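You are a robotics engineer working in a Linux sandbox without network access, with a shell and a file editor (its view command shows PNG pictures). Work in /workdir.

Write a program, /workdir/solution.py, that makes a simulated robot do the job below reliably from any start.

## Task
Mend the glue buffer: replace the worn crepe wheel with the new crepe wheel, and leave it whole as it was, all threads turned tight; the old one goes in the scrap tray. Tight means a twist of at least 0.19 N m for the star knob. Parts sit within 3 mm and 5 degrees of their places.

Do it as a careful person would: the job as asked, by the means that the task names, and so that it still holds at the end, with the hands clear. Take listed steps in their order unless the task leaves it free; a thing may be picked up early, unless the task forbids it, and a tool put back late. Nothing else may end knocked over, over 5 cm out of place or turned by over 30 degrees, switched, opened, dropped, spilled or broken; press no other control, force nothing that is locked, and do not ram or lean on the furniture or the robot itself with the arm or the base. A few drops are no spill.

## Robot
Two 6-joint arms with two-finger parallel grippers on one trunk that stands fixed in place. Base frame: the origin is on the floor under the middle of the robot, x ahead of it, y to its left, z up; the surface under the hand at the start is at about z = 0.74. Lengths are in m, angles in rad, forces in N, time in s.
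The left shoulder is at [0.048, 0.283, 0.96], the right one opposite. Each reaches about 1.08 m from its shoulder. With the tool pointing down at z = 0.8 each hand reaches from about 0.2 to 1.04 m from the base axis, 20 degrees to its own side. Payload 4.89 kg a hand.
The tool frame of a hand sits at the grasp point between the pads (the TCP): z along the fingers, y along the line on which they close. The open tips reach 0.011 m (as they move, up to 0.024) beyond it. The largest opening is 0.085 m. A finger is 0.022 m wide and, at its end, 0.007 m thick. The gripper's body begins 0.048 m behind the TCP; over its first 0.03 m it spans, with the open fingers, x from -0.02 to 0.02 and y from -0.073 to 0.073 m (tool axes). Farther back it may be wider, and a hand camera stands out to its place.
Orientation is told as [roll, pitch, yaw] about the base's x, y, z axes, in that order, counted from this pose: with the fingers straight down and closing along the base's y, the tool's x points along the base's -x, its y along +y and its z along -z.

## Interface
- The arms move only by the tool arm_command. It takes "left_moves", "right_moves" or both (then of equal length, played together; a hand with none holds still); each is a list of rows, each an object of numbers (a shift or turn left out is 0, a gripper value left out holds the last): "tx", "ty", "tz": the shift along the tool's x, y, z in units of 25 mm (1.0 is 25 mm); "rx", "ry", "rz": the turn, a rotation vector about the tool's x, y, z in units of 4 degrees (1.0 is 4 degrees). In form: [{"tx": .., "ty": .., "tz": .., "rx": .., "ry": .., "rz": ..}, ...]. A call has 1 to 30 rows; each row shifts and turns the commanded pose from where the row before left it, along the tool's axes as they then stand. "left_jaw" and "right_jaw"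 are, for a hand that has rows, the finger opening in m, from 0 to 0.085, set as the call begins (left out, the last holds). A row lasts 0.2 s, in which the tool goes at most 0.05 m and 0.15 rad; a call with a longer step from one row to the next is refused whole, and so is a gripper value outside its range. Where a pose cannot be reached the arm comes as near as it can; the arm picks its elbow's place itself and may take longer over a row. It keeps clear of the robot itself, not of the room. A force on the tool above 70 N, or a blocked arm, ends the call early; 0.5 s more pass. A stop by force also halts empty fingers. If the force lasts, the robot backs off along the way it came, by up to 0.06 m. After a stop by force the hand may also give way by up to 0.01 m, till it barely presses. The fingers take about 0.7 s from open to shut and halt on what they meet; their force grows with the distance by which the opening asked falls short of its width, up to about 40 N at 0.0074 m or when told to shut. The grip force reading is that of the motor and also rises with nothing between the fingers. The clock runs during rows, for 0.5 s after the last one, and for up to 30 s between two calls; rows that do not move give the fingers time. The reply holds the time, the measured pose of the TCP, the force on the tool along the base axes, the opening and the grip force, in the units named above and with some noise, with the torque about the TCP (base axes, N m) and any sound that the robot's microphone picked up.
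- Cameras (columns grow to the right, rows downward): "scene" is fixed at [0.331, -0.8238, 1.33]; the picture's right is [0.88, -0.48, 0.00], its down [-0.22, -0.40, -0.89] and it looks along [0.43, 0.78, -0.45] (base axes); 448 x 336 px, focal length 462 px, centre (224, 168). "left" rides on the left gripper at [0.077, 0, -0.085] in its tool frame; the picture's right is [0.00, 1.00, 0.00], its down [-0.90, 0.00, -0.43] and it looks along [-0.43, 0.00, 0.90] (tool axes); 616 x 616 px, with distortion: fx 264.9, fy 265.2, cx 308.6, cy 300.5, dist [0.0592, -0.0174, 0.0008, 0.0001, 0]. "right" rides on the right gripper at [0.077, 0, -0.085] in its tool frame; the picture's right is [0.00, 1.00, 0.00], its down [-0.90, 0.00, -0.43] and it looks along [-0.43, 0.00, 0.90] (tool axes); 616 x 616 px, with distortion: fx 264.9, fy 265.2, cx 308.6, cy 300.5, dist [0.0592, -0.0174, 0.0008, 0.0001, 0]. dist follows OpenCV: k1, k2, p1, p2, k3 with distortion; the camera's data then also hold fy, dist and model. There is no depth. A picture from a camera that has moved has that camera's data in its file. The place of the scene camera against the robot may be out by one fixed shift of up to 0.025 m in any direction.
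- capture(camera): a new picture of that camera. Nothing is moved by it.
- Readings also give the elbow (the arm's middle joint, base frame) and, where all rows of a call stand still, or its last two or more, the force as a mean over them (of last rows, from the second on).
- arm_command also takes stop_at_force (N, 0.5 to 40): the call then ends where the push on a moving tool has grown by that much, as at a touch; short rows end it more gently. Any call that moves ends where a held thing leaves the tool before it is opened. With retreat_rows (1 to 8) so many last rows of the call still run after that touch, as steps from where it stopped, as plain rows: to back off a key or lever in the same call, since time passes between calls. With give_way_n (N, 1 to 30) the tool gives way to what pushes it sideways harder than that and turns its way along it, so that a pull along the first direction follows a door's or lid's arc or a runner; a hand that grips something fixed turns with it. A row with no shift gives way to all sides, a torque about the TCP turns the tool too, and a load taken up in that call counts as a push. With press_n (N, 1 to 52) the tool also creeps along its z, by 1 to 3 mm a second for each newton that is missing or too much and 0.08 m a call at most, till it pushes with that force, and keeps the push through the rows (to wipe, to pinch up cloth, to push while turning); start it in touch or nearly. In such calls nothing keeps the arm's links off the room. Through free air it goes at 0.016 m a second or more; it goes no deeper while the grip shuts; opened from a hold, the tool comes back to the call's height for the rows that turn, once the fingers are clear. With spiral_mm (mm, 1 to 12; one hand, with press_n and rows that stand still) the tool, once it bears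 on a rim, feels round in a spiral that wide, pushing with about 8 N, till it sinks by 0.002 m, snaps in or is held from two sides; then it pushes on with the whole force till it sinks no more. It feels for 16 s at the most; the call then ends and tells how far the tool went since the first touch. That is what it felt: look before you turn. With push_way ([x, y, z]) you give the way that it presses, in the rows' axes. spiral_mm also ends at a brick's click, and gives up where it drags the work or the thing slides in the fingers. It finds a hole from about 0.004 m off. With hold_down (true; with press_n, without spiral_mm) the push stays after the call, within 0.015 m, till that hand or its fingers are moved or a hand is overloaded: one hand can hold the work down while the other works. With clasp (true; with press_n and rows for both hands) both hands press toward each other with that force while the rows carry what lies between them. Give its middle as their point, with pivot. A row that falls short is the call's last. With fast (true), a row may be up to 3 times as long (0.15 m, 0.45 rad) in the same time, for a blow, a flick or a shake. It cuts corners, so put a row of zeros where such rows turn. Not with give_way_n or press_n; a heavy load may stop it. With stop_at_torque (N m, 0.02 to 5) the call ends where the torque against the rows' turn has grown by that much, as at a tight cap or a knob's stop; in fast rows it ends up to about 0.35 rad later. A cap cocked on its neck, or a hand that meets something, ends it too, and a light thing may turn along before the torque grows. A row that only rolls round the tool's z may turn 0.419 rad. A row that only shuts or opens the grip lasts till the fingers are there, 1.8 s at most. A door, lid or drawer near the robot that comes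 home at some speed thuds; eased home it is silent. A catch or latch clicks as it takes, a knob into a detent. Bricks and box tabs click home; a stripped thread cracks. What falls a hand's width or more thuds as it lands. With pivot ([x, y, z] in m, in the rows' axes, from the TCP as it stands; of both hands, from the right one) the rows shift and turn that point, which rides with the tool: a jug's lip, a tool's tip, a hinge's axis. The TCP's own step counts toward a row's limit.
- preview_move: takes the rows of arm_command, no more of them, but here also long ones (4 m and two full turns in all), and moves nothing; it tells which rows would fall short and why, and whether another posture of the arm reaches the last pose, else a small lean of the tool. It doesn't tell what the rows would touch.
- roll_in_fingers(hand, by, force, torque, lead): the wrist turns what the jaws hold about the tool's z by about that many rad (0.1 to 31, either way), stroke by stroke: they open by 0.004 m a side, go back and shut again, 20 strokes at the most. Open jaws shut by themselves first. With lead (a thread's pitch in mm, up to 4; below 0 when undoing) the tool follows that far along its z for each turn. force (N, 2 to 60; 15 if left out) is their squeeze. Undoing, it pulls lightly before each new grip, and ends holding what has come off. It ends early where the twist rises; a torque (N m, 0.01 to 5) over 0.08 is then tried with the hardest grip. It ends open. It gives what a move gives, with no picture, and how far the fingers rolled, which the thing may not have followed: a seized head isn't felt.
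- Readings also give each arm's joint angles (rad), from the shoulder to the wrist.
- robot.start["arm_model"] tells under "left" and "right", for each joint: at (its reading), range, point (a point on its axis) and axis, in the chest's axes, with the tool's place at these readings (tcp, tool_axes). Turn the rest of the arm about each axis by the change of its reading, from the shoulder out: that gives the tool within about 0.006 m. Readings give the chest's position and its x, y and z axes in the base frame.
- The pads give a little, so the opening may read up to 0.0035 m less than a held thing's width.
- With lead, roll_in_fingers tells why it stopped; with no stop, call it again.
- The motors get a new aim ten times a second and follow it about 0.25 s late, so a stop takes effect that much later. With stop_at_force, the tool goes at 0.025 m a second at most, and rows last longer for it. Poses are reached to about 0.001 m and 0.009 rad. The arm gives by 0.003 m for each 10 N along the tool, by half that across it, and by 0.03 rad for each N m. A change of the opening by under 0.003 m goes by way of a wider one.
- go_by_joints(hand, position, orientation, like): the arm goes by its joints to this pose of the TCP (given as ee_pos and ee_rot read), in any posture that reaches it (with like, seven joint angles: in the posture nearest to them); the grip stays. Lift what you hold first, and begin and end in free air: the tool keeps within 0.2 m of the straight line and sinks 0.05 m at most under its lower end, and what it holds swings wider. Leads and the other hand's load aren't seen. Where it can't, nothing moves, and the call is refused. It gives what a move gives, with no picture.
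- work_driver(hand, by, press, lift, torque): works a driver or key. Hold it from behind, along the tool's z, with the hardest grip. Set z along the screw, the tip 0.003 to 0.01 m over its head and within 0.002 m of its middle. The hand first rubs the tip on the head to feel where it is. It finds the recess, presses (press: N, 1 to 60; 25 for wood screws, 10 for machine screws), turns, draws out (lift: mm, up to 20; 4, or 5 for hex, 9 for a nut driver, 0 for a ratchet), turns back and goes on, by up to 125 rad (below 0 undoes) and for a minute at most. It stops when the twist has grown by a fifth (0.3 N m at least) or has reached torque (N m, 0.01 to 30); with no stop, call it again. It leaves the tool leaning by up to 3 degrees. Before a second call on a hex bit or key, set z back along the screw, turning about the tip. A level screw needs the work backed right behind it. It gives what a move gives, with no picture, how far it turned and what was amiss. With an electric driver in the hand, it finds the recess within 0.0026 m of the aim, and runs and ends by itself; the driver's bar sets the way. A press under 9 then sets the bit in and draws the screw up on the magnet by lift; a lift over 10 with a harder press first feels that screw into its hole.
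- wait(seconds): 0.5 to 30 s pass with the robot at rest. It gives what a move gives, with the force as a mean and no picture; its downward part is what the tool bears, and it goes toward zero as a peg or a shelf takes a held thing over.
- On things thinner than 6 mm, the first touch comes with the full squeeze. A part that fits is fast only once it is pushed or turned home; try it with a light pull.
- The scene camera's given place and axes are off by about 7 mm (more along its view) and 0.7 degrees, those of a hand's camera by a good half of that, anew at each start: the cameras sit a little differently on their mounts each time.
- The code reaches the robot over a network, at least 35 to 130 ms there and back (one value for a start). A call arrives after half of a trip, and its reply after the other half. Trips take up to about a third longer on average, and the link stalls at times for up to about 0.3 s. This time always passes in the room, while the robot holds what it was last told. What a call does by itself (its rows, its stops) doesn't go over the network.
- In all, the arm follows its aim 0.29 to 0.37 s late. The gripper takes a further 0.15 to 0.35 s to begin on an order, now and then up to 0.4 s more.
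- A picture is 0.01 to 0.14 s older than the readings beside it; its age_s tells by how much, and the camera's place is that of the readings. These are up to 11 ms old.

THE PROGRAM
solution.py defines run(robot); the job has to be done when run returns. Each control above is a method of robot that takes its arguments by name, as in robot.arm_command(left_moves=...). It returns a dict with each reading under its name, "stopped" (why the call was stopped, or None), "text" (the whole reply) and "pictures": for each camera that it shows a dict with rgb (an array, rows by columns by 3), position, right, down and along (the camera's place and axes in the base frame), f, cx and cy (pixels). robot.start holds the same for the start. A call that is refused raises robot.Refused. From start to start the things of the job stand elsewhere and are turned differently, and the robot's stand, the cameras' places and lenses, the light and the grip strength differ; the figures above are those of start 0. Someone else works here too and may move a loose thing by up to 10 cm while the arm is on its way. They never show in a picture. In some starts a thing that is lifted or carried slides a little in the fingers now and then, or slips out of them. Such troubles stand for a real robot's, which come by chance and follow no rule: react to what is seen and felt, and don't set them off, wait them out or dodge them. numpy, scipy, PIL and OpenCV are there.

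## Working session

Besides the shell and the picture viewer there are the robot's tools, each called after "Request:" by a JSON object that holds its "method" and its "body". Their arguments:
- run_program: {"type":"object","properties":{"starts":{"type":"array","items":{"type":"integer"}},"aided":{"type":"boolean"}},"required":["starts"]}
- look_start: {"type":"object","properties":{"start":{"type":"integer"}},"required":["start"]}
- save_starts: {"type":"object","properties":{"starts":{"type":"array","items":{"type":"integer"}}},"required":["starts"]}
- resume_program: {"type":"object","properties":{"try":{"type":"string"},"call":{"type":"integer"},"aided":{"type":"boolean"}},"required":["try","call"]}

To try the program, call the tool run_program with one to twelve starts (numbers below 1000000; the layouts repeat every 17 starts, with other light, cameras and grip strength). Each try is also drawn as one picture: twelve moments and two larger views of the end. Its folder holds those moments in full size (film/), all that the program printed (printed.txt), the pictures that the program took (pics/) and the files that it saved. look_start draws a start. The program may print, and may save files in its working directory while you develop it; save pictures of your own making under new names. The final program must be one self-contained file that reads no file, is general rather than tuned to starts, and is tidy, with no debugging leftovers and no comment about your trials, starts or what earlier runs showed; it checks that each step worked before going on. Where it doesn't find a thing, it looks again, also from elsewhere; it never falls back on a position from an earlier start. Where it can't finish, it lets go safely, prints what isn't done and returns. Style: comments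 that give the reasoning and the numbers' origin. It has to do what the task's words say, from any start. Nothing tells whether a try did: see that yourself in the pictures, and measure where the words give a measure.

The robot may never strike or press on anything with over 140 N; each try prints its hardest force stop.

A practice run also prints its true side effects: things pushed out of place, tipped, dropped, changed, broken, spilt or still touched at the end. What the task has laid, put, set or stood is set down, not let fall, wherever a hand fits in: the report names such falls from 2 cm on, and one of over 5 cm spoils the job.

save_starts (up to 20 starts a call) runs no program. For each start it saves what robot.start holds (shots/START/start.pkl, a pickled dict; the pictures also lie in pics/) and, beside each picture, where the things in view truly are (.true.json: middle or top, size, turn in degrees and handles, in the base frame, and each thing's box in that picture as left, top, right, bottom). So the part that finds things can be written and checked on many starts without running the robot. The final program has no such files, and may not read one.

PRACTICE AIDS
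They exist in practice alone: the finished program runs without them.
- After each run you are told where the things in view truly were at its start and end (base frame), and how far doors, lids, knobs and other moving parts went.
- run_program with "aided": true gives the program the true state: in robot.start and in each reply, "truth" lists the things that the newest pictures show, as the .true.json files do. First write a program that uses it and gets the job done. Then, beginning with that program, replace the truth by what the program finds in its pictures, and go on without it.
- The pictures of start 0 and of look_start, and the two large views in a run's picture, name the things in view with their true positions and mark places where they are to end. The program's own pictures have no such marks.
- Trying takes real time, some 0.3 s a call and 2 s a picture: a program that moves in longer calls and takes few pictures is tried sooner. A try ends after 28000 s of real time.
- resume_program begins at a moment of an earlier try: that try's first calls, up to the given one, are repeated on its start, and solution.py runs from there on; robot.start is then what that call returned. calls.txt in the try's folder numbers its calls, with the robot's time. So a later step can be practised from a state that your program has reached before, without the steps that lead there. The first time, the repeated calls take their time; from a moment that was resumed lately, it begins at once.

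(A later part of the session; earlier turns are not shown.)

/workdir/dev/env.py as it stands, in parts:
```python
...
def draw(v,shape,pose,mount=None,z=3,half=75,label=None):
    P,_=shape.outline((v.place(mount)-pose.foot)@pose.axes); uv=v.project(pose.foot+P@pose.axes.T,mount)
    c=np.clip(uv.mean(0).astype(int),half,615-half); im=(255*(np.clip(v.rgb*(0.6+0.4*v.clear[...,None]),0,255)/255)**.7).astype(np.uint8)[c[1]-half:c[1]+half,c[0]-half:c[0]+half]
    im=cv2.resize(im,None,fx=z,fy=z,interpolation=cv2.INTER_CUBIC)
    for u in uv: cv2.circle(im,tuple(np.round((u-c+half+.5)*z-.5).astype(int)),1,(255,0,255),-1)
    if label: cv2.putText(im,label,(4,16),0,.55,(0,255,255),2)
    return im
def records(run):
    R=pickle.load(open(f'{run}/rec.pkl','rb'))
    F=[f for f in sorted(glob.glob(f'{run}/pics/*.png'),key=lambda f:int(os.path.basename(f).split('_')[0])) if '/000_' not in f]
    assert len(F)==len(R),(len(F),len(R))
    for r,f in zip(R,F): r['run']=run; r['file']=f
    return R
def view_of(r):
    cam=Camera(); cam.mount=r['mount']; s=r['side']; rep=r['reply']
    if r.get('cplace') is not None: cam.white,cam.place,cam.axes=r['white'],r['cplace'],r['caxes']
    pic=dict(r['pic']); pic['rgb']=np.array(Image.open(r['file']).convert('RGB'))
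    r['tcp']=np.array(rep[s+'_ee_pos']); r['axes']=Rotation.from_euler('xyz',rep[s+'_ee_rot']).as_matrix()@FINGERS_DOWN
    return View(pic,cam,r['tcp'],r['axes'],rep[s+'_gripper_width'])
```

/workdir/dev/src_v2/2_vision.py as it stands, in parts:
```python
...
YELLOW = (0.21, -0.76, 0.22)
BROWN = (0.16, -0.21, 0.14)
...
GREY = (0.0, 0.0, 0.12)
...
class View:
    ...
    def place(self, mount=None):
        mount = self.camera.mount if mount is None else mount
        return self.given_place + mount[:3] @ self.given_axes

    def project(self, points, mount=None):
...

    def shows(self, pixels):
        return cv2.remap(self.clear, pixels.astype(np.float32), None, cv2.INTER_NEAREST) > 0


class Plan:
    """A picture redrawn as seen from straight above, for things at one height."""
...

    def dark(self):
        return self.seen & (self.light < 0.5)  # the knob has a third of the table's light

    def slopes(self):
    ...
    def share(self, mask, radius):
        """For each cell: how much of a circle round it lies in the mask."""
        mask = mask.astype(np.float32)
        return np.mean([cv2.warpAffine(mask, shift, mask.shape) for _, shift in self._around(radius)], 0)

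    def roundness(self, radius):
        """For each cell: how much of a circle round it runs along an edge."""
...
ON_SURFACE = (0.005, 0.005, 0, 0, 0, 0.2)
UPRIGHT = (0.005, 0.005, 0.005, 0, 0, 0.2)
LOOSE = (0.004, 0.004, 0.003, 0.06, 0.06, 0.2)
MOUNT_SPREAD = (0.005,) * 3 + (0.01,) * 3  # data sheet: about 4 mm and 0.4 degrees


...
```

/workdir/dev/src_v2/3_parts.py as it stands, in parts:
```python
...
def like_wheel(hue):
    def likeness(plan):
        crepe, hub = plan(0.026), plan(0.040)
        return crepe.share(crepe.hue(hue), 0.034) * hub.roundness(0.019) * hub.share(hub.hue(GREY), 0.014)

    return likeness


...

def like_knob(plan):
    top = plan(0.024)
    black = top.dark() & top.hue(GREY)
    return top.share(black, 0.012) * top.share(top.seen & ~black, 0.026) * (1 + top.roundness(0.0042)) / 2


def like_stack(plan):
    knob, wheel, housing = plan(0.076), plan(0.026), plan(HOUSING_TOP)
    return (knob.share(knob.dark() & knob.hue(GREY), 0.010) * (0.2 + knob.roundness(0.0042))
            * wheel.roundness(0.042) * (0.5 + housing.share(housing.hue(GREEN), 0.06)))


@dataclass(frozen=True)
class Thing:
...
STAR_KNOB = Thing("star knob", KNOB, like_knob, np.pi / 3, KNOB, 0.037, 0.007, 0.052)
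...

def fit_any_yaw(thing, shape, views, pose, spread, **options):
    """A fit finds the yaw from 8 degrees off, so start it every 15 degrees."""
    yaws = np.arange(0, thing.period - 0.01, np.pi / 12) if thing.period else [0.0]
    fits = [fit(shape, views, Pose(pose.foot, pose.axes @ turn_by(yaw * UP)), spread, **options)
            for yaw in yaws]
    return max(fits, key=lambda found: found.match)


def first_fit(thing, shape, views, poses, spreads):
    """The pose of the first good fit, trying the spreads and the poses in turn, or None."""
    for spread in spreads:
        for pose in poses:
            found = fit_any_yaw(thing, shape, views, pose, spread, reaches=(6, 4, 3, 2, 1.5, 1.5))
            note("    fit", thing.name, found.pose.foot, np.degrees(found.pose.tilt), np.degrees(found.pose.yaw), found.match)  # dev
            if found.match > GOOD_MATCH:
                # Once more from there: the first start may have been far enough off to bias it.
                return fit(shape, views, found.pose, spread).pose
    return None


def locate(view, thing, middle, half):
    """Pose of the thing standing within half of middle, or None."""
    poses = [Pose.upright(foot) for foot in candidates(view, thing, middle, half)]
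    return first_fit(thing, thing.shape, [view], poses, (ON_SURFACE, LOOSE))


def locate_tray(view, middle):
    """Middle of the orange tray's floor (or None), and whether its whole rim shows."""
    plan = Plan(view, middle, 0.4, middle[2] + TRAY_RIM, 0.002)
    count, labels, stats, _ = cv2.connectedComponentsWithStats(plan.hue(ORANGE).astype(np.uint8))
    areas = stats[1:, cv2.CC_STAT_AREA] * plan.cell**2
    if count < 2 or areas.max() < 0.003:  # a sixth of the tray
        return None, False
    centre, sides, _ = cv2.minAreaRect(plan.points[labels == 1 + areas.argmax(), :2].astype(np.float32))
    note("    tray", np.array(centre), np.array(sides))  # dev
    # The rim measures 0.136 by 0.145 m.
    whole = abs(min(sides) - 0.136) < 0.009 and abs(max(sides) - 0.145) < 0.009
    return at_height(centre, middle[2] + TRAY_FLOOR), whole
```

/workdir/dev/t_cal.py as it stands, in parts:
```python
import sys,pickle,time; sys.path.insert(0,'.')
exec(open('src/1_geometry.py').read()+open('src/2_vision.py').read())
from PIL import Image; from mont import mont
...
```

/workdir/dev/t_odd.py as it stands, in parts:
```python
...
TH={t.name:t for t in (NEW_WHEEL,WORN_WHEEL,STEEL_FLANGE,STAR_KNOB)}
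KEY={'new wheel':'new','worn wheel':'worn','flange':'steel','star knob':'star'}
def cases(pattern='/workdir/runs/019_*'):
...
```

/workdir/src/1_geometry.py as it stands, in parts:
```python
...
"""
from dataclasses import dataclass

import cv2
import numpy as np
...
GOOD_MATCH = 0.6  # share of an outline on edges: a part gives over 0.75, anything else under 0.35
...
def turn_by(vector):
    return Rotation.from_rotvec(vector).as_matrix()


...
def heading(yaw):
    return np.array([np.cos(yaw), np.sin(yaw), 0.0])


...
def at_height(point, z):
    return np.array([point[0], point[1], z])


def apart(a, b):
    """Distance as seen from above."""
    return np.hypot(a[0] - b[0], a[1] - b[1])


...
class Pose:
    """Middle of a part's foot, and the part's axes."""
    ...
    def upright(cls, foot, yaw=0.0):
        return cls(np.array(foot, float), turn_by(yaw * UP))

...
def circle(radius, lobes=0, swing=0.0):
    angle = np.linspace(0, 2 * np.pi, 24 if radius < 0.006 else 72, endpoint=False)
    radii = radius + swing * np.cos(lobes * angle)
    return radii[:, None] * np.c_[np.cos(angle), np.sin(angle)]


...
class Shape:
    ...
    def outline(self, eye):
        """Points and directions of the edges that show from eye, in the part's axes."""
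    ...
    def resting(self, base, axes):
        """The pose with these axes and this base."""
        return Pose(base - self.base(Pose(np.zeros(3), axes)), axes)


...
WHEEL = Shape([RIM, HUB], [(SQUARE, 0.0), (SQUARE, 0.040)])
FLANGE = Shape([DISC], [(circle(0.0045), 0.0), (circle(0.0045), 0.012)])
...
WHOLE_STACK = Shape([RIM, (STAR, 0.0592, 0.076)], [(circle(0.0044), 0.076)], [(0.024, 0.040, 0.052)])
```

View /workdir/a.png

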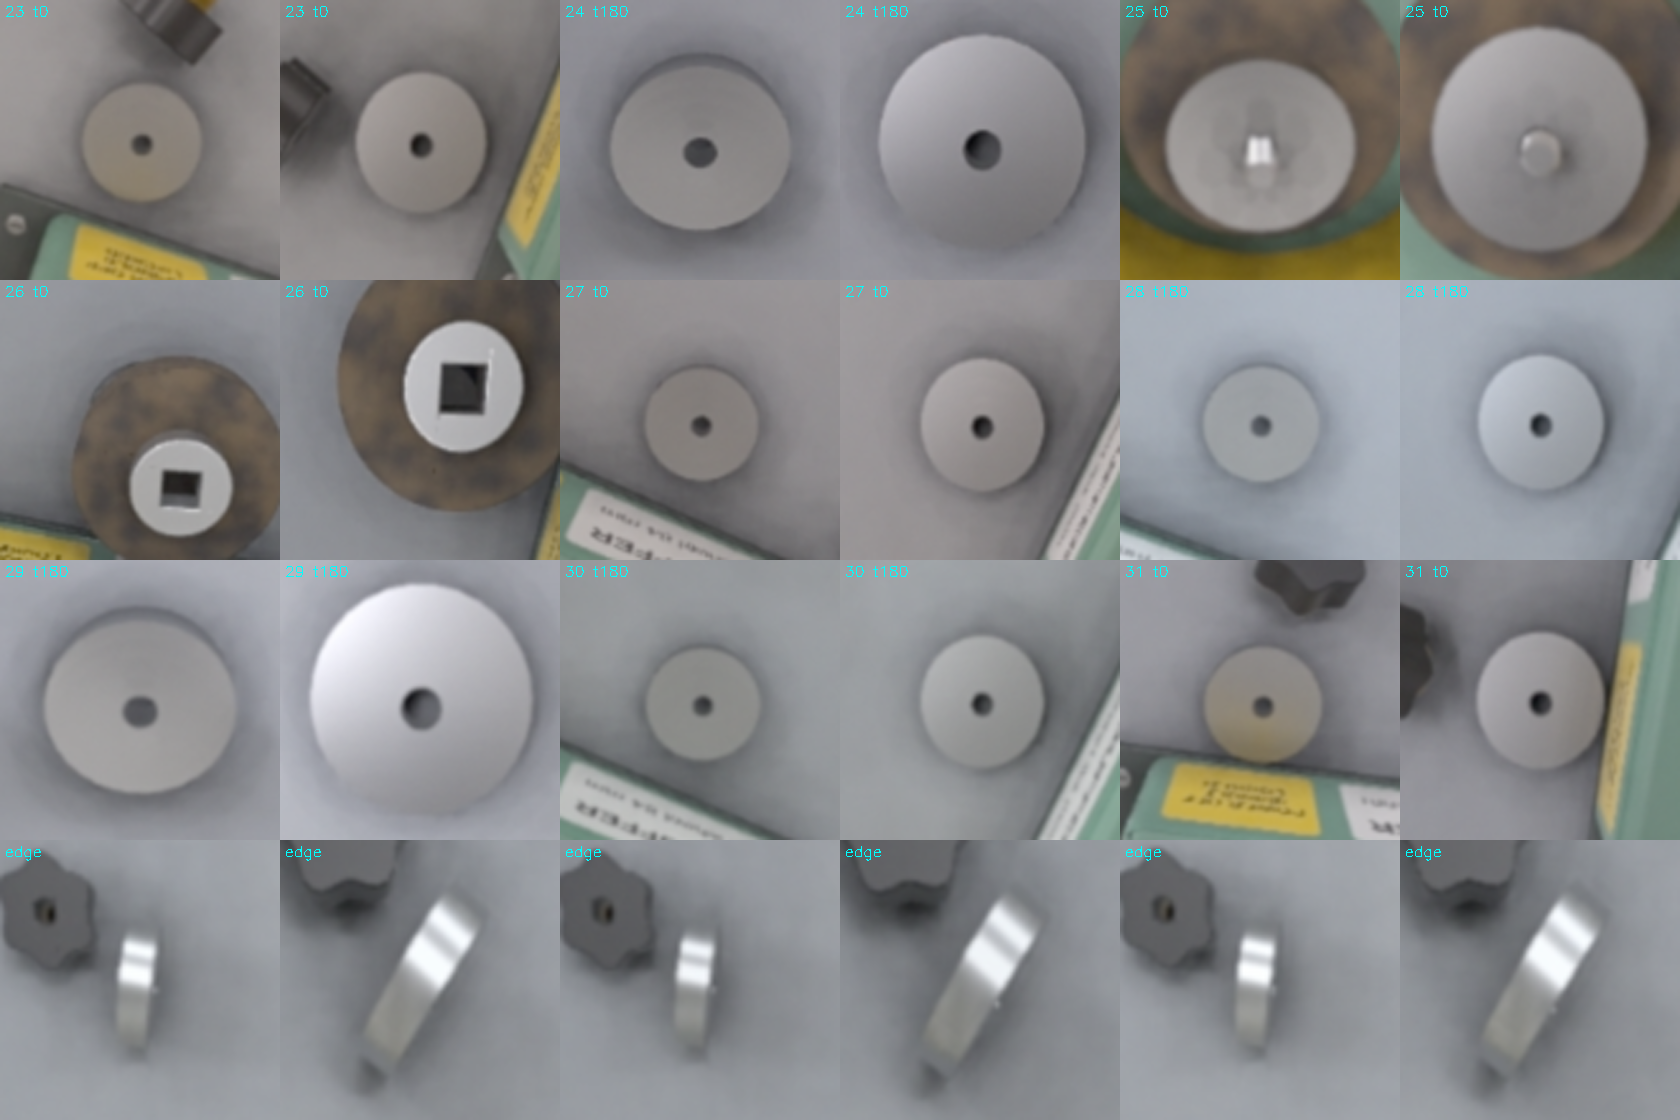

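```bash
cd /workdir && cat > dev/t_search.py <<'E'
exec(open('/workdir/dev/t_odd.py').read().split("if __name__")[0])
def ridges(view):
    """For eight directions: how near each pixel is to an edge across that direction."""
    down,right=np.gradient(view.rgb,axis=(0,1))
    maps=[]
    for angle in np.arange(8)*np.pi/8:
        x,y=np.cos(angle),np.sin(angle)
        along,across=np.abs(x*right+y*down).max(2),np.abs(x*down-y*right).max(2)
        edge=np.clip((across-2*along-1)/3,0,1).astype(np.float32)*view.clear
        maps.append(cv2.GaussianBlur(cv2.dilate(edge,np.ones((3,3))),(0,0),SIG))
    return np.array(maps)
SIG=1.2
def attitudes(step=np.radians(10)):
    for tilt in np.arange(0,np.pi+0.01,step):
        for az in np.linspace(0,2*np.pi,int(2*np.pi*np.sin(tilt)/step)+1,endpoint=False):
            yield turn_by(tilt*heading(az))
def search(views,thing,middle,top=8):
    shape=thing.shape; maps=[ridges(v) for v in views]
    g=np.arange(-0.012,0.0121,0.003); shifts=np.array([(x,y,0) for x in g for y in g])
    rated=[]
    for axes in attitudes():
        pose=shape.resting(middle,axes); score=1
        for v,m in zip(views,maps):
            P,T=shape.outline((v.place()-pose.foot)@axes); P=pose.foot+P[::3]@axes.T; T=T[::3]@axes.T
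            u=v.project(P+shifts[:,None]); d=v.project(P+0.0005*T)-v.project(P)
            k=np.round(np.arctan2(d[:,1],d[:,0])*8/np.pi).astype(int)%8
            u=np.clip(np.round(u).astype(int),0,615)
            score=score*m[k,u[...,1],u[...,0]].mean(1)
        rated.append((score.max(),Pose(pose.foot+shifts[score.argmax()],axes)))
    rated.sort(key=lambda r:-r[0])
    fits=[fit_any_yaw(thing,shape,views,p,(0.004,0.004,0.004,.15,.15,.15),reaches=(6,4,3,2,1.5,1.5)) for _,p in rated[:top]]
    return rated,fits
if __name__=='__main__':
  ims=[]; rng=np.random.default_rng(1)
  for c in cases():
    th=c['thing']; t=c['truth']; views=[view_of(r) for r in c['recs'][:2]]
    cen=np.array(t['centre']); surf=.826 if cen[2]>.82 else .74
    if cen[2]>.87: continue
    t0=time.time(); rated,fits=search(views,th,at_height(cen+rng.uniform(-.008,.008,3),surf))
    k=int(np.argmax([f.match for f in fits])); f=fits[k]
    e=f.pose.foot+f.pose.axes[:,2]*th.shape.height/2-cen
    print(c['run'][-2:],f'{th.name:11s}',t['tilt'],'->',round(np.degrees(f.pose.tilt)),'err',e*1000,'rank',k,'matches',np.array([f.match for f in fits]),'tilts',[round(np.degrees(f.pose.tilt)) for f in fits],'%.1fs'%(time.time()-t0),flush=True)
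    if t['tilt']>5 and th.name!='flange': ims.append(cv2.resize(draw(views[0],th.shape,f.pose,half=45 if th is STAR_KNOB else 85,z=6 if th is STAR_KNOB else 3),(280,280),interpolation=cv2.INTER_AREA))
  while len(ims)%6: ims.append(ims[0]*0)
  Image.fromarray(np.vstack([np.hstack(ims[i:i+6]) for i in range(0,len(ims),6)])).save('a.png')
E
nproc; OMP_NUM_THREADS=1 python dev/t_search.py
```

```text
2
23 new wheel   180 -> 180 err [ 0.29 -0.44  0.36] rank 4 matches [0.98 0.98 0.98 0.98 0.98 0.98 0.98 0.98] tilts [180, 180, 180, 180, 180, 180, 180, 180] 8.9s
23 worn wheel  90 -> 90 err [ 0.13 -0.2   0.77] rank 7 matches [0.94 0.92 0.44 0.56 0.4  0.94 0.33 0.95] tilts [90, 90, 96, 88, 96, 90, 73, 90] 9.0s
23 flange      0 -> 2 err [-0.33 -0.84  1.41] rank 0 matches [0.97 0.96 0.94 0.97 0.96 0.95 0.95 0.94] tilts [2, 179, 179, 179, 1, 1, 179, 2] 4.4s
23 star knob   90 -> 90 err [ 0.77  0.11 -1.31] rank 0 matches [0.69 0.67 0.68 0.69 0.68 0.57 0.45 0.52] tilts [90, 90, 90, 89, 90, 82, 96, 76] 7.4s
24 new wheel   171 -> 170 err [-0.12 -0.6   0.73] rank 2 matches [0.98 0.98 0.99 0.98 0.99 0.99 0.99 0.99] tilts [170, 171, 170, 171, 171, 171, 171, 171] 6.1s
24 worn wheel  0 -> 0 err [ 0.45 -0.08 -0.24] rank 1 matches [0.76 0.93 0.77 0.76 0.93 0.93 0.93 0.93] tilts [180, 0, 180, 180, 0, 0, 0, 0] 6.3s
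24 flange      180 -> 180 err [ 0.16 -0.61  0.54] rank 7 matches [0.9  0.9  0.9  0.9  0.92 0.92 0.91 0.92] tilts [180, 1, 0, 1, 180, 179, 179, 180] 3.5s
24 star knob   0 -> 14 err [ 2.14 -1.08  2.93] rank 3 matches [0.84 0.77 0.81 0.89 0.76 0.82 0.81 0.84] tilts [13, 17, 2, 14, 17, 12, 5, 7] 6.6s
25 new wheel   155 -> 155 err [-0.22  0.2   0.37] rank 0 matches [0.98 0.96 0.98 0.97 0.97 0.97 0.97 0.97] tilts [155, 155, 155, 155, 155, 155, 155, 155] 8.6s
25 worn wheel  0 -> 180 err [  0.02   0.16 -13.88] rank 1 matches [0.58 0.61 0.47 0.58 0.57 0.57 0.39 0.59] tilts [180, 180, 178, 179, 179, 179, 176, 180] 7.8s
26 worn wheel  0 -> 1 err [ 0.47  0.4  -0.57] rank 6 matches [0.79 0.94 0.8  0.94 0.8  0.94 0.94 0.93] tilts [180, 1, 180, 1, 180, 0, 1, 1] 8.5s
26 flange      0 -> 36 err [14.42 13.    6.71] rank 0 matches [0.39 0.33 0.31 0.38 0.36 0.31 0.3  0.36] tilts [36, 142, 38, 38, 144, 141, 38, 143] 4.7s
27 new wheel   4 -> 4 err [-0.36 -0.34 -0.14] rank 5 matches [0.98 0.98 0.98 0.98 0.98 0.99 0.5  0.98] tilts [4, 4, 4, 4, 4, 4, 164, 4] 10.0s
27 flange      0 -> 2 err [ 0.09 -0.74  1.81] rank 0 matches [1. 1. 1. 1. 1. 1. 1. 1.] tilts [2, 177, 3, 178, 177, 3, 2, 2] 4.7s
27 star knob   90 -> 91 err [-0.36 -0.37  1.37] rank 2 matches [0.77 0.77 0.79 0.76 0.77 0.77 0.78 0.74] tilts [91, 91, 91, 91, 91, 91, 91, 92] 7.6s
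28 new wheel   0 -> 0 err [-0.36  0.18 -0.5 ] rank 4 matches [0.96 0.96 0.96 0.96 0.96 0.96 0.96 0.96] tilts [0, 0, 0, 0, 0, 0, 0, 0] 7.9s
28 worn wheel  180 -> 180 err [-0.15 -0.3  -0.09] rank 2 matches [0.94 0.95 0.95 0.94 0.94 0.94 0.94 0.94] tilts [180, 180, 180, 180, 180, 180, 180, 180] 5.9s
28 flange      180 -> 2 err [-0.3  -0.47  0.94] rank 0 matches [1. 1. 1. 1. 1. 1. 1. 1.] tilts [2, 177, 178, 3, 178, 3, 177, 2] 3.5s
28 star knob   180 -> 180 err [ 0.11 -0.28 -1.51] rank 2 matches [0.93 0.93 0.93 0.93 0.93 0.93 0.93 0.92] tilts [180, 180, 180, 180, 180, 180, 180, 180] 6.7s
29 new wheel   90 -> 90 err [-0.08 -0.09  0.56] rank 0 matches [0.89 0.88 0.84 0.32 0.7  0.88 0.34 0.33] tilts [90, 90, 90, 101, 90, 90, 101, 100] 7.2s
29 flange      180 -> 1 err [ 0.29 -0.58  0.37] rank 1 matches [0.9  0.91 0.91 0.91 0.9  0.89 0.89 0.91] tilts [179, 1, 1, 179, 179, 1, 179, 179] 3.6s
29 star knob   180 -> 180 err [ 0.32  0.31 -0.08] rank 6 matches [0.95 0.95 0.95 0.95 0.95 0.95 0.96 0.95] tilts [180, 180, 180, 180, 180, 180, 180, 180] 6.8s
30 new wheel   0 -> 0 err [-0.03 -0.53  0.25] rank 1 matches [0.95 0.95 0.95 0.95 0.95 0.95 0.95 0.95] tilts [0, 0, 0, 0, 0, 0, 0, 0] 8.5s
30 worn wheel  90 -> 90 err [-0.19 -0.2  -0.14] rank 3 matches [0.8  0.63 0.67 0.82 0.79 0.3  0.31 0.56] tilts [90, 90, 92, 90, 90, 99, 109, 93] 8.5s
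30 flange      180 -> 2 err [-0.58  0.08  1.17] rank 0 matches [1. 1. 1. 1. 1. 1. 1. 1.] tilts [2, 179, 1, 2, 178, 178, 178, 3] 4.3s
30 star knob   180 -> 179 err [-0.05 -0.12  0.28] rank 0 matches [0.92 0.92 0.92 0.91 0.74 0.75 0.92 0.92] tilts [179, 180, 179, 179, 2, 1, 180, 180] 7.5s
31 new wheel   180 -> 180 err [-0.16 -0.04  0.02] rank 0 matches [0.99 0.99 0.99 0.99 0.99 0.99 0.99 0.99] tilts [180, 180, 180, 180, 180, 180, 180, 180] 8.8s
31 flange      0 -> 178 err [-0.4   0.21  1.15] rank 0 matches [1.   1.   0.99 1.   0.99 0.99 1.   1.  ] tilts [178, 178, 3, 2, 2, 178, 1, 1] 4.8s
31 star knob   44 -> 45 err [-0.29 -0.28  0.05] rank 5 matches [0.8 0.8 0.8 0.8 0.8 0.8 0.8 0.8] tilts [45, 45, 45, 45, 45, 45, 45, 45] 6.7s
32 new wheel   180 -> 180 err [-0.16 -0.46  0.31] rank 1 matches [0.98 0.98 0.98 0.98 0.98 0.98 0.98 0.98] tilts [180, 180, 180, 179, 180, 180, 180, 180] 8.1s
32 star knob   90 -> 93 err [ 1.39 -0.3  -0.79] rank 5 matches [0.75 0.79 0.48 0.51 0.54 0.82 0.48 0.56] tilts [93, 93, 103, 101, 102, 93, 103, 106] 6.1s
```

View /workdir/a.png

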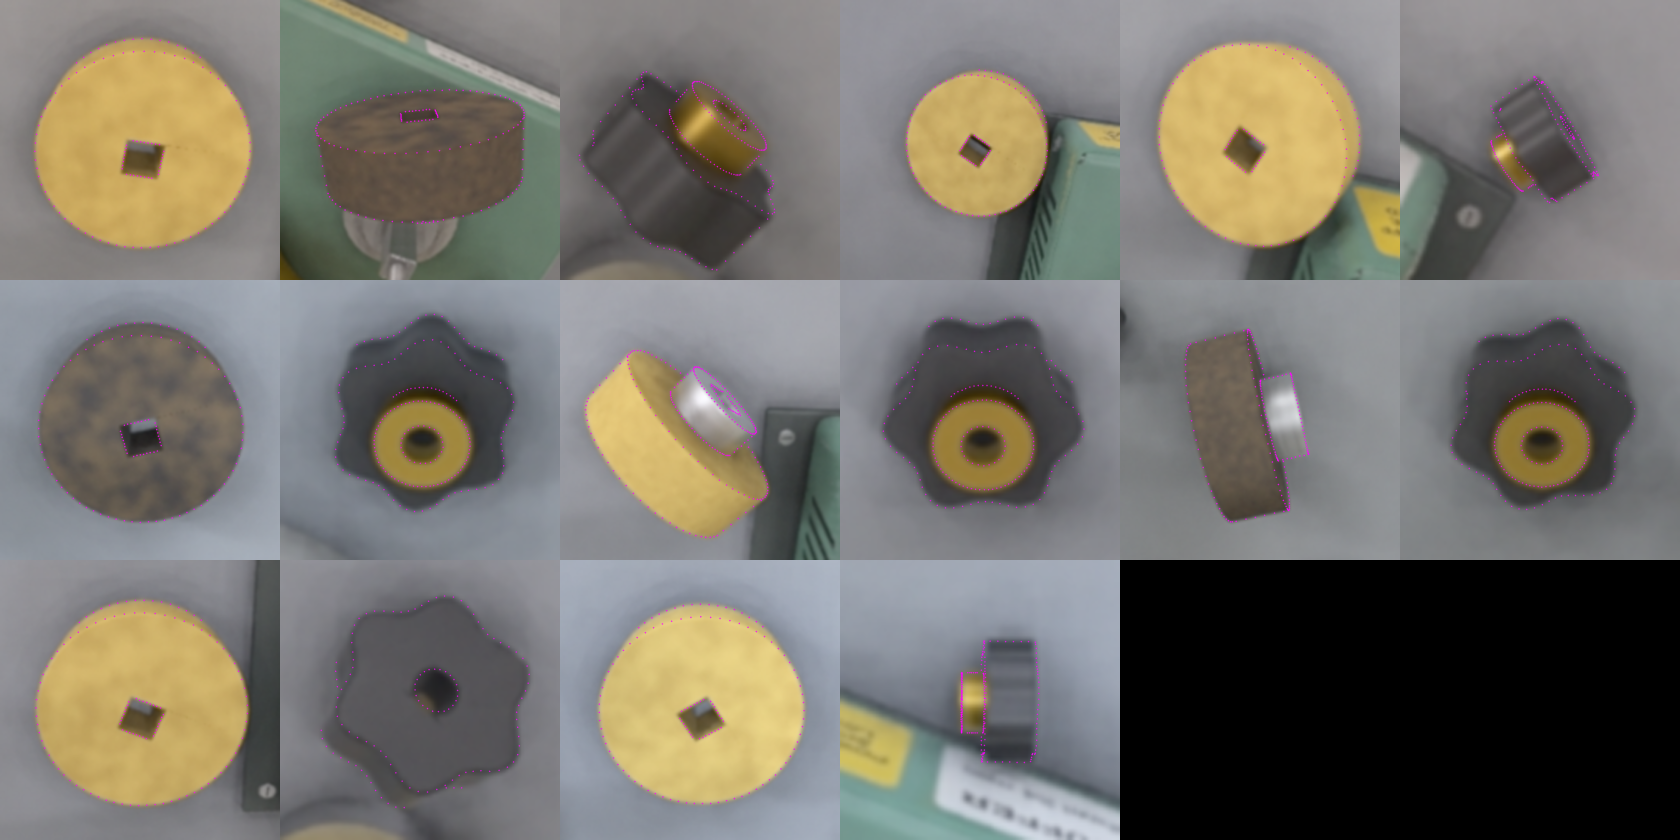

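```bash
cd /workdir && python - <<'E'
def edit(p):
    global s,path
    path=p; s=open(p).read()
def sub(a,b,new):
    global s
    i=s.index(a); j=s.index(b,i) if b else len(s); s=s[:i]+new+s[j:]
def rep(a,new):
    global s
    assert s.count(a)==1,(a,s.count(a)); s=s.replace(a,new)
def save(): open(path,'w').write(s)

edit('src/2_vision.py')
rep('''    def shows(self, pixels):''','''    def ridges(self):
        """For eight directions: how near each pixel is to an edge that runs that way."""
        down, right = np.gradient(self.rgb, axis=(0, 1))
        maps = []
        for x, y, _ in map(heading, np.arange(8) * np.pi / 8):
            along, across = np.abs(x * right + y * down).max(2), np.abs(x * down - y * right).max(2)
            edge = np.clip((across - 2 * along - 1) / 3, 0, 1) * self.clear  # the grain makes slopes of 1
            maps.append(cv2.GaussianBlur(cv2.dilate(edge, np.ones((3, 3))), (0, 0), 1.2))
        return np.array(maps)

    def shows(self, pixels):''')
rep('''    def dark(self):
        return self.seen & (self.light < 0.5)  # the knob has a third of the table's light
''','''    def black(self):
        return self.hue(GREY) & (self.light < 0.5)  # the knob has a third of the table's light

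    def gleam(self):
        return self.hue(GREY) & (self.light > 1.2 * cv2.GaussianBlur(self.light, (0, 0), 0.02 / self.cell))
''')
rep('''LOOSE = (0.004, 0.004, 0.003, 0.06, 0.06, 0.2)
''','''LOOSE = (0.004, 0.004, 0.003, 0.06, 0.06, 0.2)
ANYHOW = (0.004, 0.004, 0.004, 0.15, 0.15, 0.15)
''')
save()

edit('src/3_parts.py')
sub("def like_knob(plan):","def like_stack",'''def like_knob(plan):
    top = plan(0.024)
    black = top.black()
    face = top.share(black, 0.008) * top.share(black, 0.013)  # upside down, its brass boss would show
    return face * top.share(top.seen & ~black, 0.026) * (1 + top.roundness(0.0042)) / 2


''')
rep("knob.share(knob.dark() & knob.hue(GREY), 0.010)","knob.share(knob.black(), 0.010)")
sub("@dataclass(frozen=True)","def fit_any_yaw",'''def like_patch(mask_of, size):
    """For a part that has fallen over: a lone patch of its colour, of about this half-width."""
    def likeness(plan):
        top = plan(1.7 * size)
        mask = mask_of(top).astype(np.float32)
        alone = np.maximum(1 - 2 * top.share(mask, 3 * size), 0)
        return cv2.GaussianBlur(mask, (0, 0), size / top.cell) * alone

    return likeness


@dataclass(frozen=True)
class Thing:
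    name: str
    shape: Shape
    period: float  # its outline repeats after this turn; 0 for a plain disc
    upright: object  # likenesses
    fallen: object = None
    mounted: Shape = None  # its shape as it shows on the spindle
    width: float = 0.0  # between the fingers
    tips: float = 0.0  # where the finger tips belong, above its foot
    seat: float = 0.0  # where its foot belongs, above the spindle's collar


# The tips stay 2 mm above what lies under the gripped drum, so that the pads cover most of it.
NEW_WHEEL, WORN_WHEEL = (
    Thing(name, WHEEL, np.pi / 2, like_wheel(hue), like_patch(partial(Plan.hue, hue=hue), 0.02),
          WHEEL_ON_SPINDLE, width=0.038, tips=0.028)
    for name, hue in (("new wheel", YELLOW), ("worn wheel", BROWN)))
STEEL_FLANGE = Thing("flange", FLANGE, 0.0, like_flange, like_patch(Plan.gleam, 0.008),
                     FLANGE_ON_SPINDLE, width=0.048, tips=0.002, seat=0.040)
STAR_KNOB = Thing("star knob", KNOB, np.pi / 3, like_knob, like_patch(Plan.black, 0.011),
                  KNOB, width=0.037, tips=0.007, seat=0.052)
STACK = Thing("spindle", WHOLE_STACK, np.pi / 3, like_stack)


def candidates(view, likeness, middle, half, count=3):
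    """The likeliest places, at the height of middle and within half of it."""
    cell = 0.001 if half < 0.2 else 0.002
    score = likeness(lambda height: Plan(view, middle, half, middle[2] + height, cell))
    places = []
    for _ in range(count):
        row, column = np.unravel_index(score.argmax(), score.shape)
        note("      candidate", middle + [row * cell - half, column * cell - half, 0], score.max())  # dev
        if score[row, column] < 0.1:
            break
        places.append(middle + [row * cell - half, column * cell - half, 0])
        cv2.circle(score, (int(column), int(row)), int(0.04 / cell), 0, -1)
    return places


''')
sub("def locate(view","def locate_tray",'''def locate(views, thing, middle, half):
    """Pose of the thing standing upright within half of middle, or None."""
    poses = [Pose.upright(foot) for foot in candidates(views[-1], thing.upright, middle, half)]
    return first_fit(thing, thing.shape, views, poses, (ON_SURFACE, LOOSE))


def attitudes(last_tilt):
    """Axes for every direction in which a part may point, 10 degrees apart."""
    for tilt in np.radians(np.arange(0, last_tilt + 1, 10)):
        for way in np.linspace(0, 2 * np.pi, int(36 * np.sin(tilt)) + 1, endpoint=False):
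            yield turn_by(tilt * heading(way))


def locate_fallen(views, thing, middle):
    """Pose of the thing lying any way up near middle, or None."""
    ridges = [view.ridges() for view in views]
    steps = np.arange(-0.015, 0.016, 0.003)  # a patch's middle is within 15 mm of the part's
    shifts = np.array([(x, y, 0) for x in steps for y in steps])

    def rated(pose):
        """The pose at its best shift, and how much of its outline is near an edge there."""
        score = 1
        for view, ridge in zip(views, ridges):
            points, tangents = thing.shape.outline((view.place() - pose.foot) @ pose.axes)
            points, tangents = pose.foot + points[::3] @ pose.axes.T, tangents[::3] @ pose.axes.T
            right, down = (view.project(points + 0.0005 * tangents) - view.project(points)).T
            direction = np.round(np.arctan2(down, right) * 8 / np.pi).astype(int) % 8
            pixels = np.clip(view.project(points + shifts[:, None]).round(), 0, len(view.rgb) - 1).astype(int)
            score = score * ridge[direction, pixels[..., 1], pixels[..., 0]].mean(1)
        return Pose(pose.foot + shifts[score.argmax()], pose.axes), score.max()

    for base in candidates(views[-1], thing.fallen, middle, 0.07, count=1):
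        # A plain disc is the same either way up.
        tried = [rated(thing.shape.resting(base, axes)) for axes in attitudes(180 if thing.period else 90)]
        fits = [fit_any_yaw(thing, thing.shape, views, pose, ANYHOW, reaches=FROM_AFAR)
                for pose, _ in sorted(tried, key=lambda entry: -entry[1])[:8]]
        found = max(fits, key=lambda found: found.match)
        note("    fallen", thing.name, found.pose.foot, np.degrees(found.pose.tilt), found.match)  # dev
        if found.match > GOOD_MATCH:
            return found.pose
    return None


''')
rep("reaches=(6, 4, 3, 2, 1.5, 1.5))","reaches=FROM_AFAR)")
save()

edit('src/2_vision.py')
rep('''MOUNT_SPREAD =''','''FROM_AFAR = (6, 4, 3, 2, 1.5, 1.5)  # pixels within which an edge is sought, round by round
MOUNT_SPREAD =''')
save()
edit('src/1_geometry.py')
rep("from dataclasses import dataclass\n","from dataclasses import dataclass\nfrom functools import partial\n")
save()
E
cat > dev/t_cand.py <<'E'
exec(open('/workdir/dev/t_odd.py').read().split("if __name__")[0])
LOG=[]
def note(*a): LOG.append(a)
# fallen-part candidates in overlook pictures
for run in sorted(glob.glob('runs/019_*'))+['runs/016_start19']+sorted(glob.glob('runs/017_start8')+glob.glob('runs/017_start1[01]')):
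    R=records(run)
    rs=[r for r in R if r.get('target')=='overlook'][:2] or R[-2:]
    for r in rs:
        v=view_of(r); sp=r['spindle']
        for name,th in TH.items():
            T=[t for t in r['truth'] if t['name'].startswith(KEY[name]) and t['centre'][2]>.7]
            if not T: continue
            t=T[0]; c=np.array(t['centre']); surf=.826 if c[2]>.82 else .74
            fallen=25<t['tilt']<(155 if name=='flange' else 181)
            if c[2]>.87 or (not fallen and name!='flange'): continue
            LOG.clear(); candidates(v,th.fallen if fallen else th.upright,at_height(r['tcp'],surf) if surf<.8 else at_height(sp,surf),.35 if surf<.8 else .11,count=4)
            print(run[-11:],f'{name:11s}',t['tilt'],' '.join(f"[{apart(p,c)*1000:.0f}mm {s:.2f}{' in' if apart(p,sp)<.085 else ''}{' far' if p[0]>sp[0]+.16 else ''}]" for _,p,s in LOG))
E
OMP_NUM_THREADS=1 python dev/t_cand.py
```

```text
019_start23 new wheel   180 [1mm 0.88] [40mm 0.27] [41mm 0.25] [40mm 0.22]
019_start23 worn wheel  90 [2mm 0.86 in] [39mm 0.29 in] [41mm 0.28 in] [42mm 0.22 in]
019_start23 flange      0 [1mm 0.99] [357mm 0.55] [45mm 0.42] [314mm 0.42 far]
019_start23 star knob   90 [422mm 0.67 far] [249mm 0.51] [129mm 0.46] [11mm 0.46]
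019_start23 new wheel   180 [3mm 0.88] [39mm 0.29] [43mm 0.28] [39mm 0.21]
019_start23 worn wheel  90 [16mm 0.70 in] [24mm 0.41 in] [54mm 0.34 in] [38mm 0.24]
019_start23 flange      0 [351mm 0.66] [43mm 0.40] [321mm 0.38] [68mm 0.36]
019_start23 star knob   90 [170mm 0.49] [116mm 0.46] [247mm 0.43] [11mm 0.34]
019_start24 new wheel   171 [3mm 0.90] [39mm 0.25] [43mm 0.23] [37mm 0.23]
019_start24 flange      180 [3mm 1.00] [325mm 0.75 in] [144mm 0.72] [477mm 0.54]
019_start24 new wheel   171 [2mm 0.93] [41mm 0.29] [39mm 0.28] [39mm 0.24]
019_start24 flange      180 [1mm 0.82] [149mm 0.72] [472mm 0.65] [188mm 0.38]
019_start25 new wheel   155 [6mm 0.89] [40mm 0.26] [38mm 0.25] [41mm 0.24]
019_start25 new wheel   155 [5mm 0.93] [36mm 0.36] [45mm 0.32] [40mm 0.21]
019_start26 flange      0 [21mm 0.84] [182mm 0.53 in] [328mm 0.33 far] [324mm 0.32]
019_start26 flange      0 [39mm 0.90] [404mm 0.41] [210mm 0.37 in] [377mm 0.37]
019_start27 flange      0 [2mm 0.98] [183mm 0.94 in] [437mm 0.58] [106mm 0.52]
019_start27 star knob   90 [291mm 0.47] [241mm 0.45] [256mm 0.43] [7mm 0.37]
019_start27 flange      0 [2mm 0.98] [431mm 0.60] [63mm 0.48 in] [404mm 0.39]
019_start27 star knob   90 [250mm 0.57] [479mm 0.43] [448mm 0.38] [238mm 0.30]
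019_start28 worn wheel  180 [508mm 0.24 far] [482mm 0.15] [515mm 0.15] [315mm 0.12]
019_start28 flange      180 [1mm 1.00] [191mm 0.77] [179mm 0.53 in] [436mm 0.43 far]
019_start28 star knob   180 [276mm 0.68 far] [18mm 0.54] [87mm 0.14] [220mm 0.11]
019_start28 worn wheel  180 [3mm 0.85] [37mm 0.27] [44mm 0.25] [39mm 0.23]
019_start28 flange      180 [2mm 0.90] [189mm 0.84 in] [455mm 0.66] [73mm 0.45 in]
019_start28 star knob   180 [192mm 0.46] [17mm 0.41] [218mm 0.32] [190mm 0.21]
019_start29 new wheel   90 [25mm 0.67] [102mm 0.31] [41mm 0.29] [44mm 0.28]
019_start29 flange      180 [2mm 0.99] [362mm 0.60] [368mm 0.44 in] [244mm 0.34 in]
019_start29 star knob   180 [220mm 0.33] [19mm 0.17] [273mm 0.16] [345mm 0.14]
019_start29 new wheel   90 [26mm 0.63] [31mm 0.34] [57mm 0.28] [66mm 0.15]
019_start29 flange      180 [627mm 0.52] [356mm 0.45] [224mm 0.44] [248mm 0.43 in]
019_start29 star knob   180 [357mm 0.59] [220mm 0.54] [284mm 0.49] [184mm 0.45]
019_start30 worn wheel  90 [5mm 0.53] [446mm 0.26 far] [41mm 0.24] [40mm 0.23]
019_start30 flange      180 [1mm 0.96] [146mm 0.93 in] [444mm 0.59] [171mm 0.39 in]
019_start30 star knob   180 [325mm 0.43] [12mm 0.28] [181mm 0.24] [324mm 0.22]
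019_start30 worn wheel  90 [8mm 0.67] [553mm 0.60] [228mm 0.58] [247mm 0.57]
019_start30 flange      180 [0mm 0.99] [435mm 0.54] [59mm 0.49 in] [148mm 0.34]
019_start30 star knob   180 [196mm 0.51] [225mm 0.43] [230mm 0.40] [14mm 0.33]
019_start31 new wheel   180 [4mm 0.88] [37mm 0.29] [45mm 0.28] [39mm 0.24]
019_start31 flange      0 [65mm 0.77] [160mm 0.54 in] [1mm 0.42] [289mm 0.33 far]
019_start31 star knob   44 [2mm 0.80] [408mm 0.73 far] [217mm 0.31] [292mm 0.20]
019_start31 new wheel   180 [4mm 0.91] [37mm 0.30] [45mm 0.29] [40mm 0.22]
019_start31 flange      0 [62mm 0.88] [368mm 0.55] [74mm 0.44 in] [338mm 0.41]
019_start31 star knob   44 [2mm 0.79] [143mm 0.48] [242mm 0.44] [181mm 0.38]
019_start32 new wheel   180 [1mm 0.90] [167mm 0.31] [41mm 0.27] [40mm 0.26]
019_start32 star knob   90 [124mm 0.45] [206mm 0.41] [146mm 0.37] [11mm 0.31]
019_start32 new wheel   180 [2mm 0.90] [43mm 0.29] [38mm 0.29] [40mm 0.23]
019_start32 star knob   90 [406mm 0.57] [127mm 0.51] [391mm 0.35] [153mm 0.33]
016_start19 flange      90 [443mm 0.72] [309mm 0.60] [390mm 0.54] [412mm 0.52]
016_start19 flange      90 [505mm 0.61] [466mm 0.55 far] [476mm 0.55 far] [243mm 0.52]
017_start10 worn wheel  180 [6mm 0.87] [314mm 0.42] [238mm 0.42] [218mm 0.40]
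017_start10 flange      90 [290mm 0.60 in] [287mm 0.54] [125mm 0.48] [210mm 0.48]
017_start10 star knob   180 [100mm 0.57] [138mm 0.53] [369mm 0.43] [465mm 0.37]
017_start10 worn wheel  180 [5mm 0.86] [241mm 0.48] [405mm 0.44] [313mm 0.44]
017_start10 flange      90 [294mm 0.63 in] [286mm 0.58] [588mm 0.48] [3mm 0.48]
017_start10 star knob   180 [138mm 0.54] [84mm 0.52] [372mm 0.41] [474mm 0.33]
017_start11 worn wheel  114 [1mm 0.88] [40mm 0.27] [40mm 0.25] [39mm 0.21]
017_start11 flange      90 [197mm 0.68 in] [357mm 0.64 far] [321mm 0.61 far] [586mm 0.55]
017_start11 star knob   180 [211mm 0.36] [17mm 0.32] [412mm 0.29 far] [114mm 0.26]
017_start11 worn wheel  114 [2mm 0.88] [39mm 0.27] [43mm 0.25] [39mm 0.21]
017_start11 flange      90 [359mm 0.69 far] [320mm 0.63 far] [194mm 0.62 in] [247mm 0.60]
017_start11 star knob   180 [228mm 0.33] [16mm 0.29] [184mm 0.27] [482mm 0.25 far]
/017_start8 worn wheel  127 [2mm 0.87] [324mm 0.33] [461mm 0.33] [315mm 0.32]
/017_start8 flange      90 [137mm 0.63 in] [309mm 0.59] [132mm 0.54] [239mm 0.46]
/017_start8 star knob   90 [404mm 0.50] [460mm 0.48] [555mm 0.41] [611mm 0.34]
/017_start8 worn wheel  127 [3mm 0.87] [330mm 0.41] [265mm 0.38] [314mm 0.38]
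/017_start8 flange      90 [129mm 0.61] [138mm 0.59 in] [308mm 0.59] [240mm 0.46]
/017_start8 star knob   90 [405mm 0.57] [453mm 0.55] [557mm 0.39] [776mm 0.38]
```

```bash
cd /workdir && ls && ls dev src runs | head -100 && wc -l src/*.py && cat build.sh
```

```text
__pycache__
a.png
b.png
build.sh
dev
m_hand0.png
m_hand1.png
m_hand2.png
m_scene.png
mont.py
pics
runs
shots
solution.py
src
start0
tools_truth.py
dev:
cal.pkl
collect1.py
env.py
exp_drop.py
exp_shots.py
explore1.py
explore2.py
explore3.py
explore4.py
explore5.py
explore6.py
explore7.py
explore8.py
final_v1.py.txt
geo.py
lib.py
mount0.npy
restore.py
show1.py
show2.py
src_v2
stat1.py
t_cal.py
t_cand.py
t_fl.py
t_given.py
t_hand.py
t_odd.py
t_outline.py
t_search.py
t_shape.py
t_shape2.py
t_show.py
t_surv.py
t_var.py
tail.py
vis.py

runs:
002_start0
003_start0
004_start0
005_start0
006_start0
007_start0
008_start0
009_start0
010_start0
010_start12
010_start15
010_start2
010_start3
010_start4
010_start6
010_start9
011_start0
011_start12
011_start4
011_start6
012_start0
012_start6
013_start0
013_start1
013_start10
013_start12
013_start4
013_start5
013_start7
013_start8
014_start10
014_start11
014_start13
014_start14
014_start15
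014_start16
014_start17
014_start2
014_start3
014_start4
014_start5
014_start9
015_start18
015_start19
016_start17
016_start18
016_start19
016_start20
016_start21
016_start22
017_start0
017_start1
017_start10
017_start11
017_start2
017_start3
017_start4
017_start5
017_start6
017_start7
  193 src/1_geometry.py
  208 src/2_vision.py
  159 src/3_parts.py
  176 src/4_hand.py
  493 src/5_job.py
 1229 total
#!/bin/bash
# build.sh dev|final
cd /workdir
if [ "$1" = final ]; then cat src/[1-9]*.py | grep -v '# dev$' > solution.py; else cat src/[1-9]*.py dev/tail.py > solution.py; fi
python -m py_compile solution.py && wc -l solution.py
```

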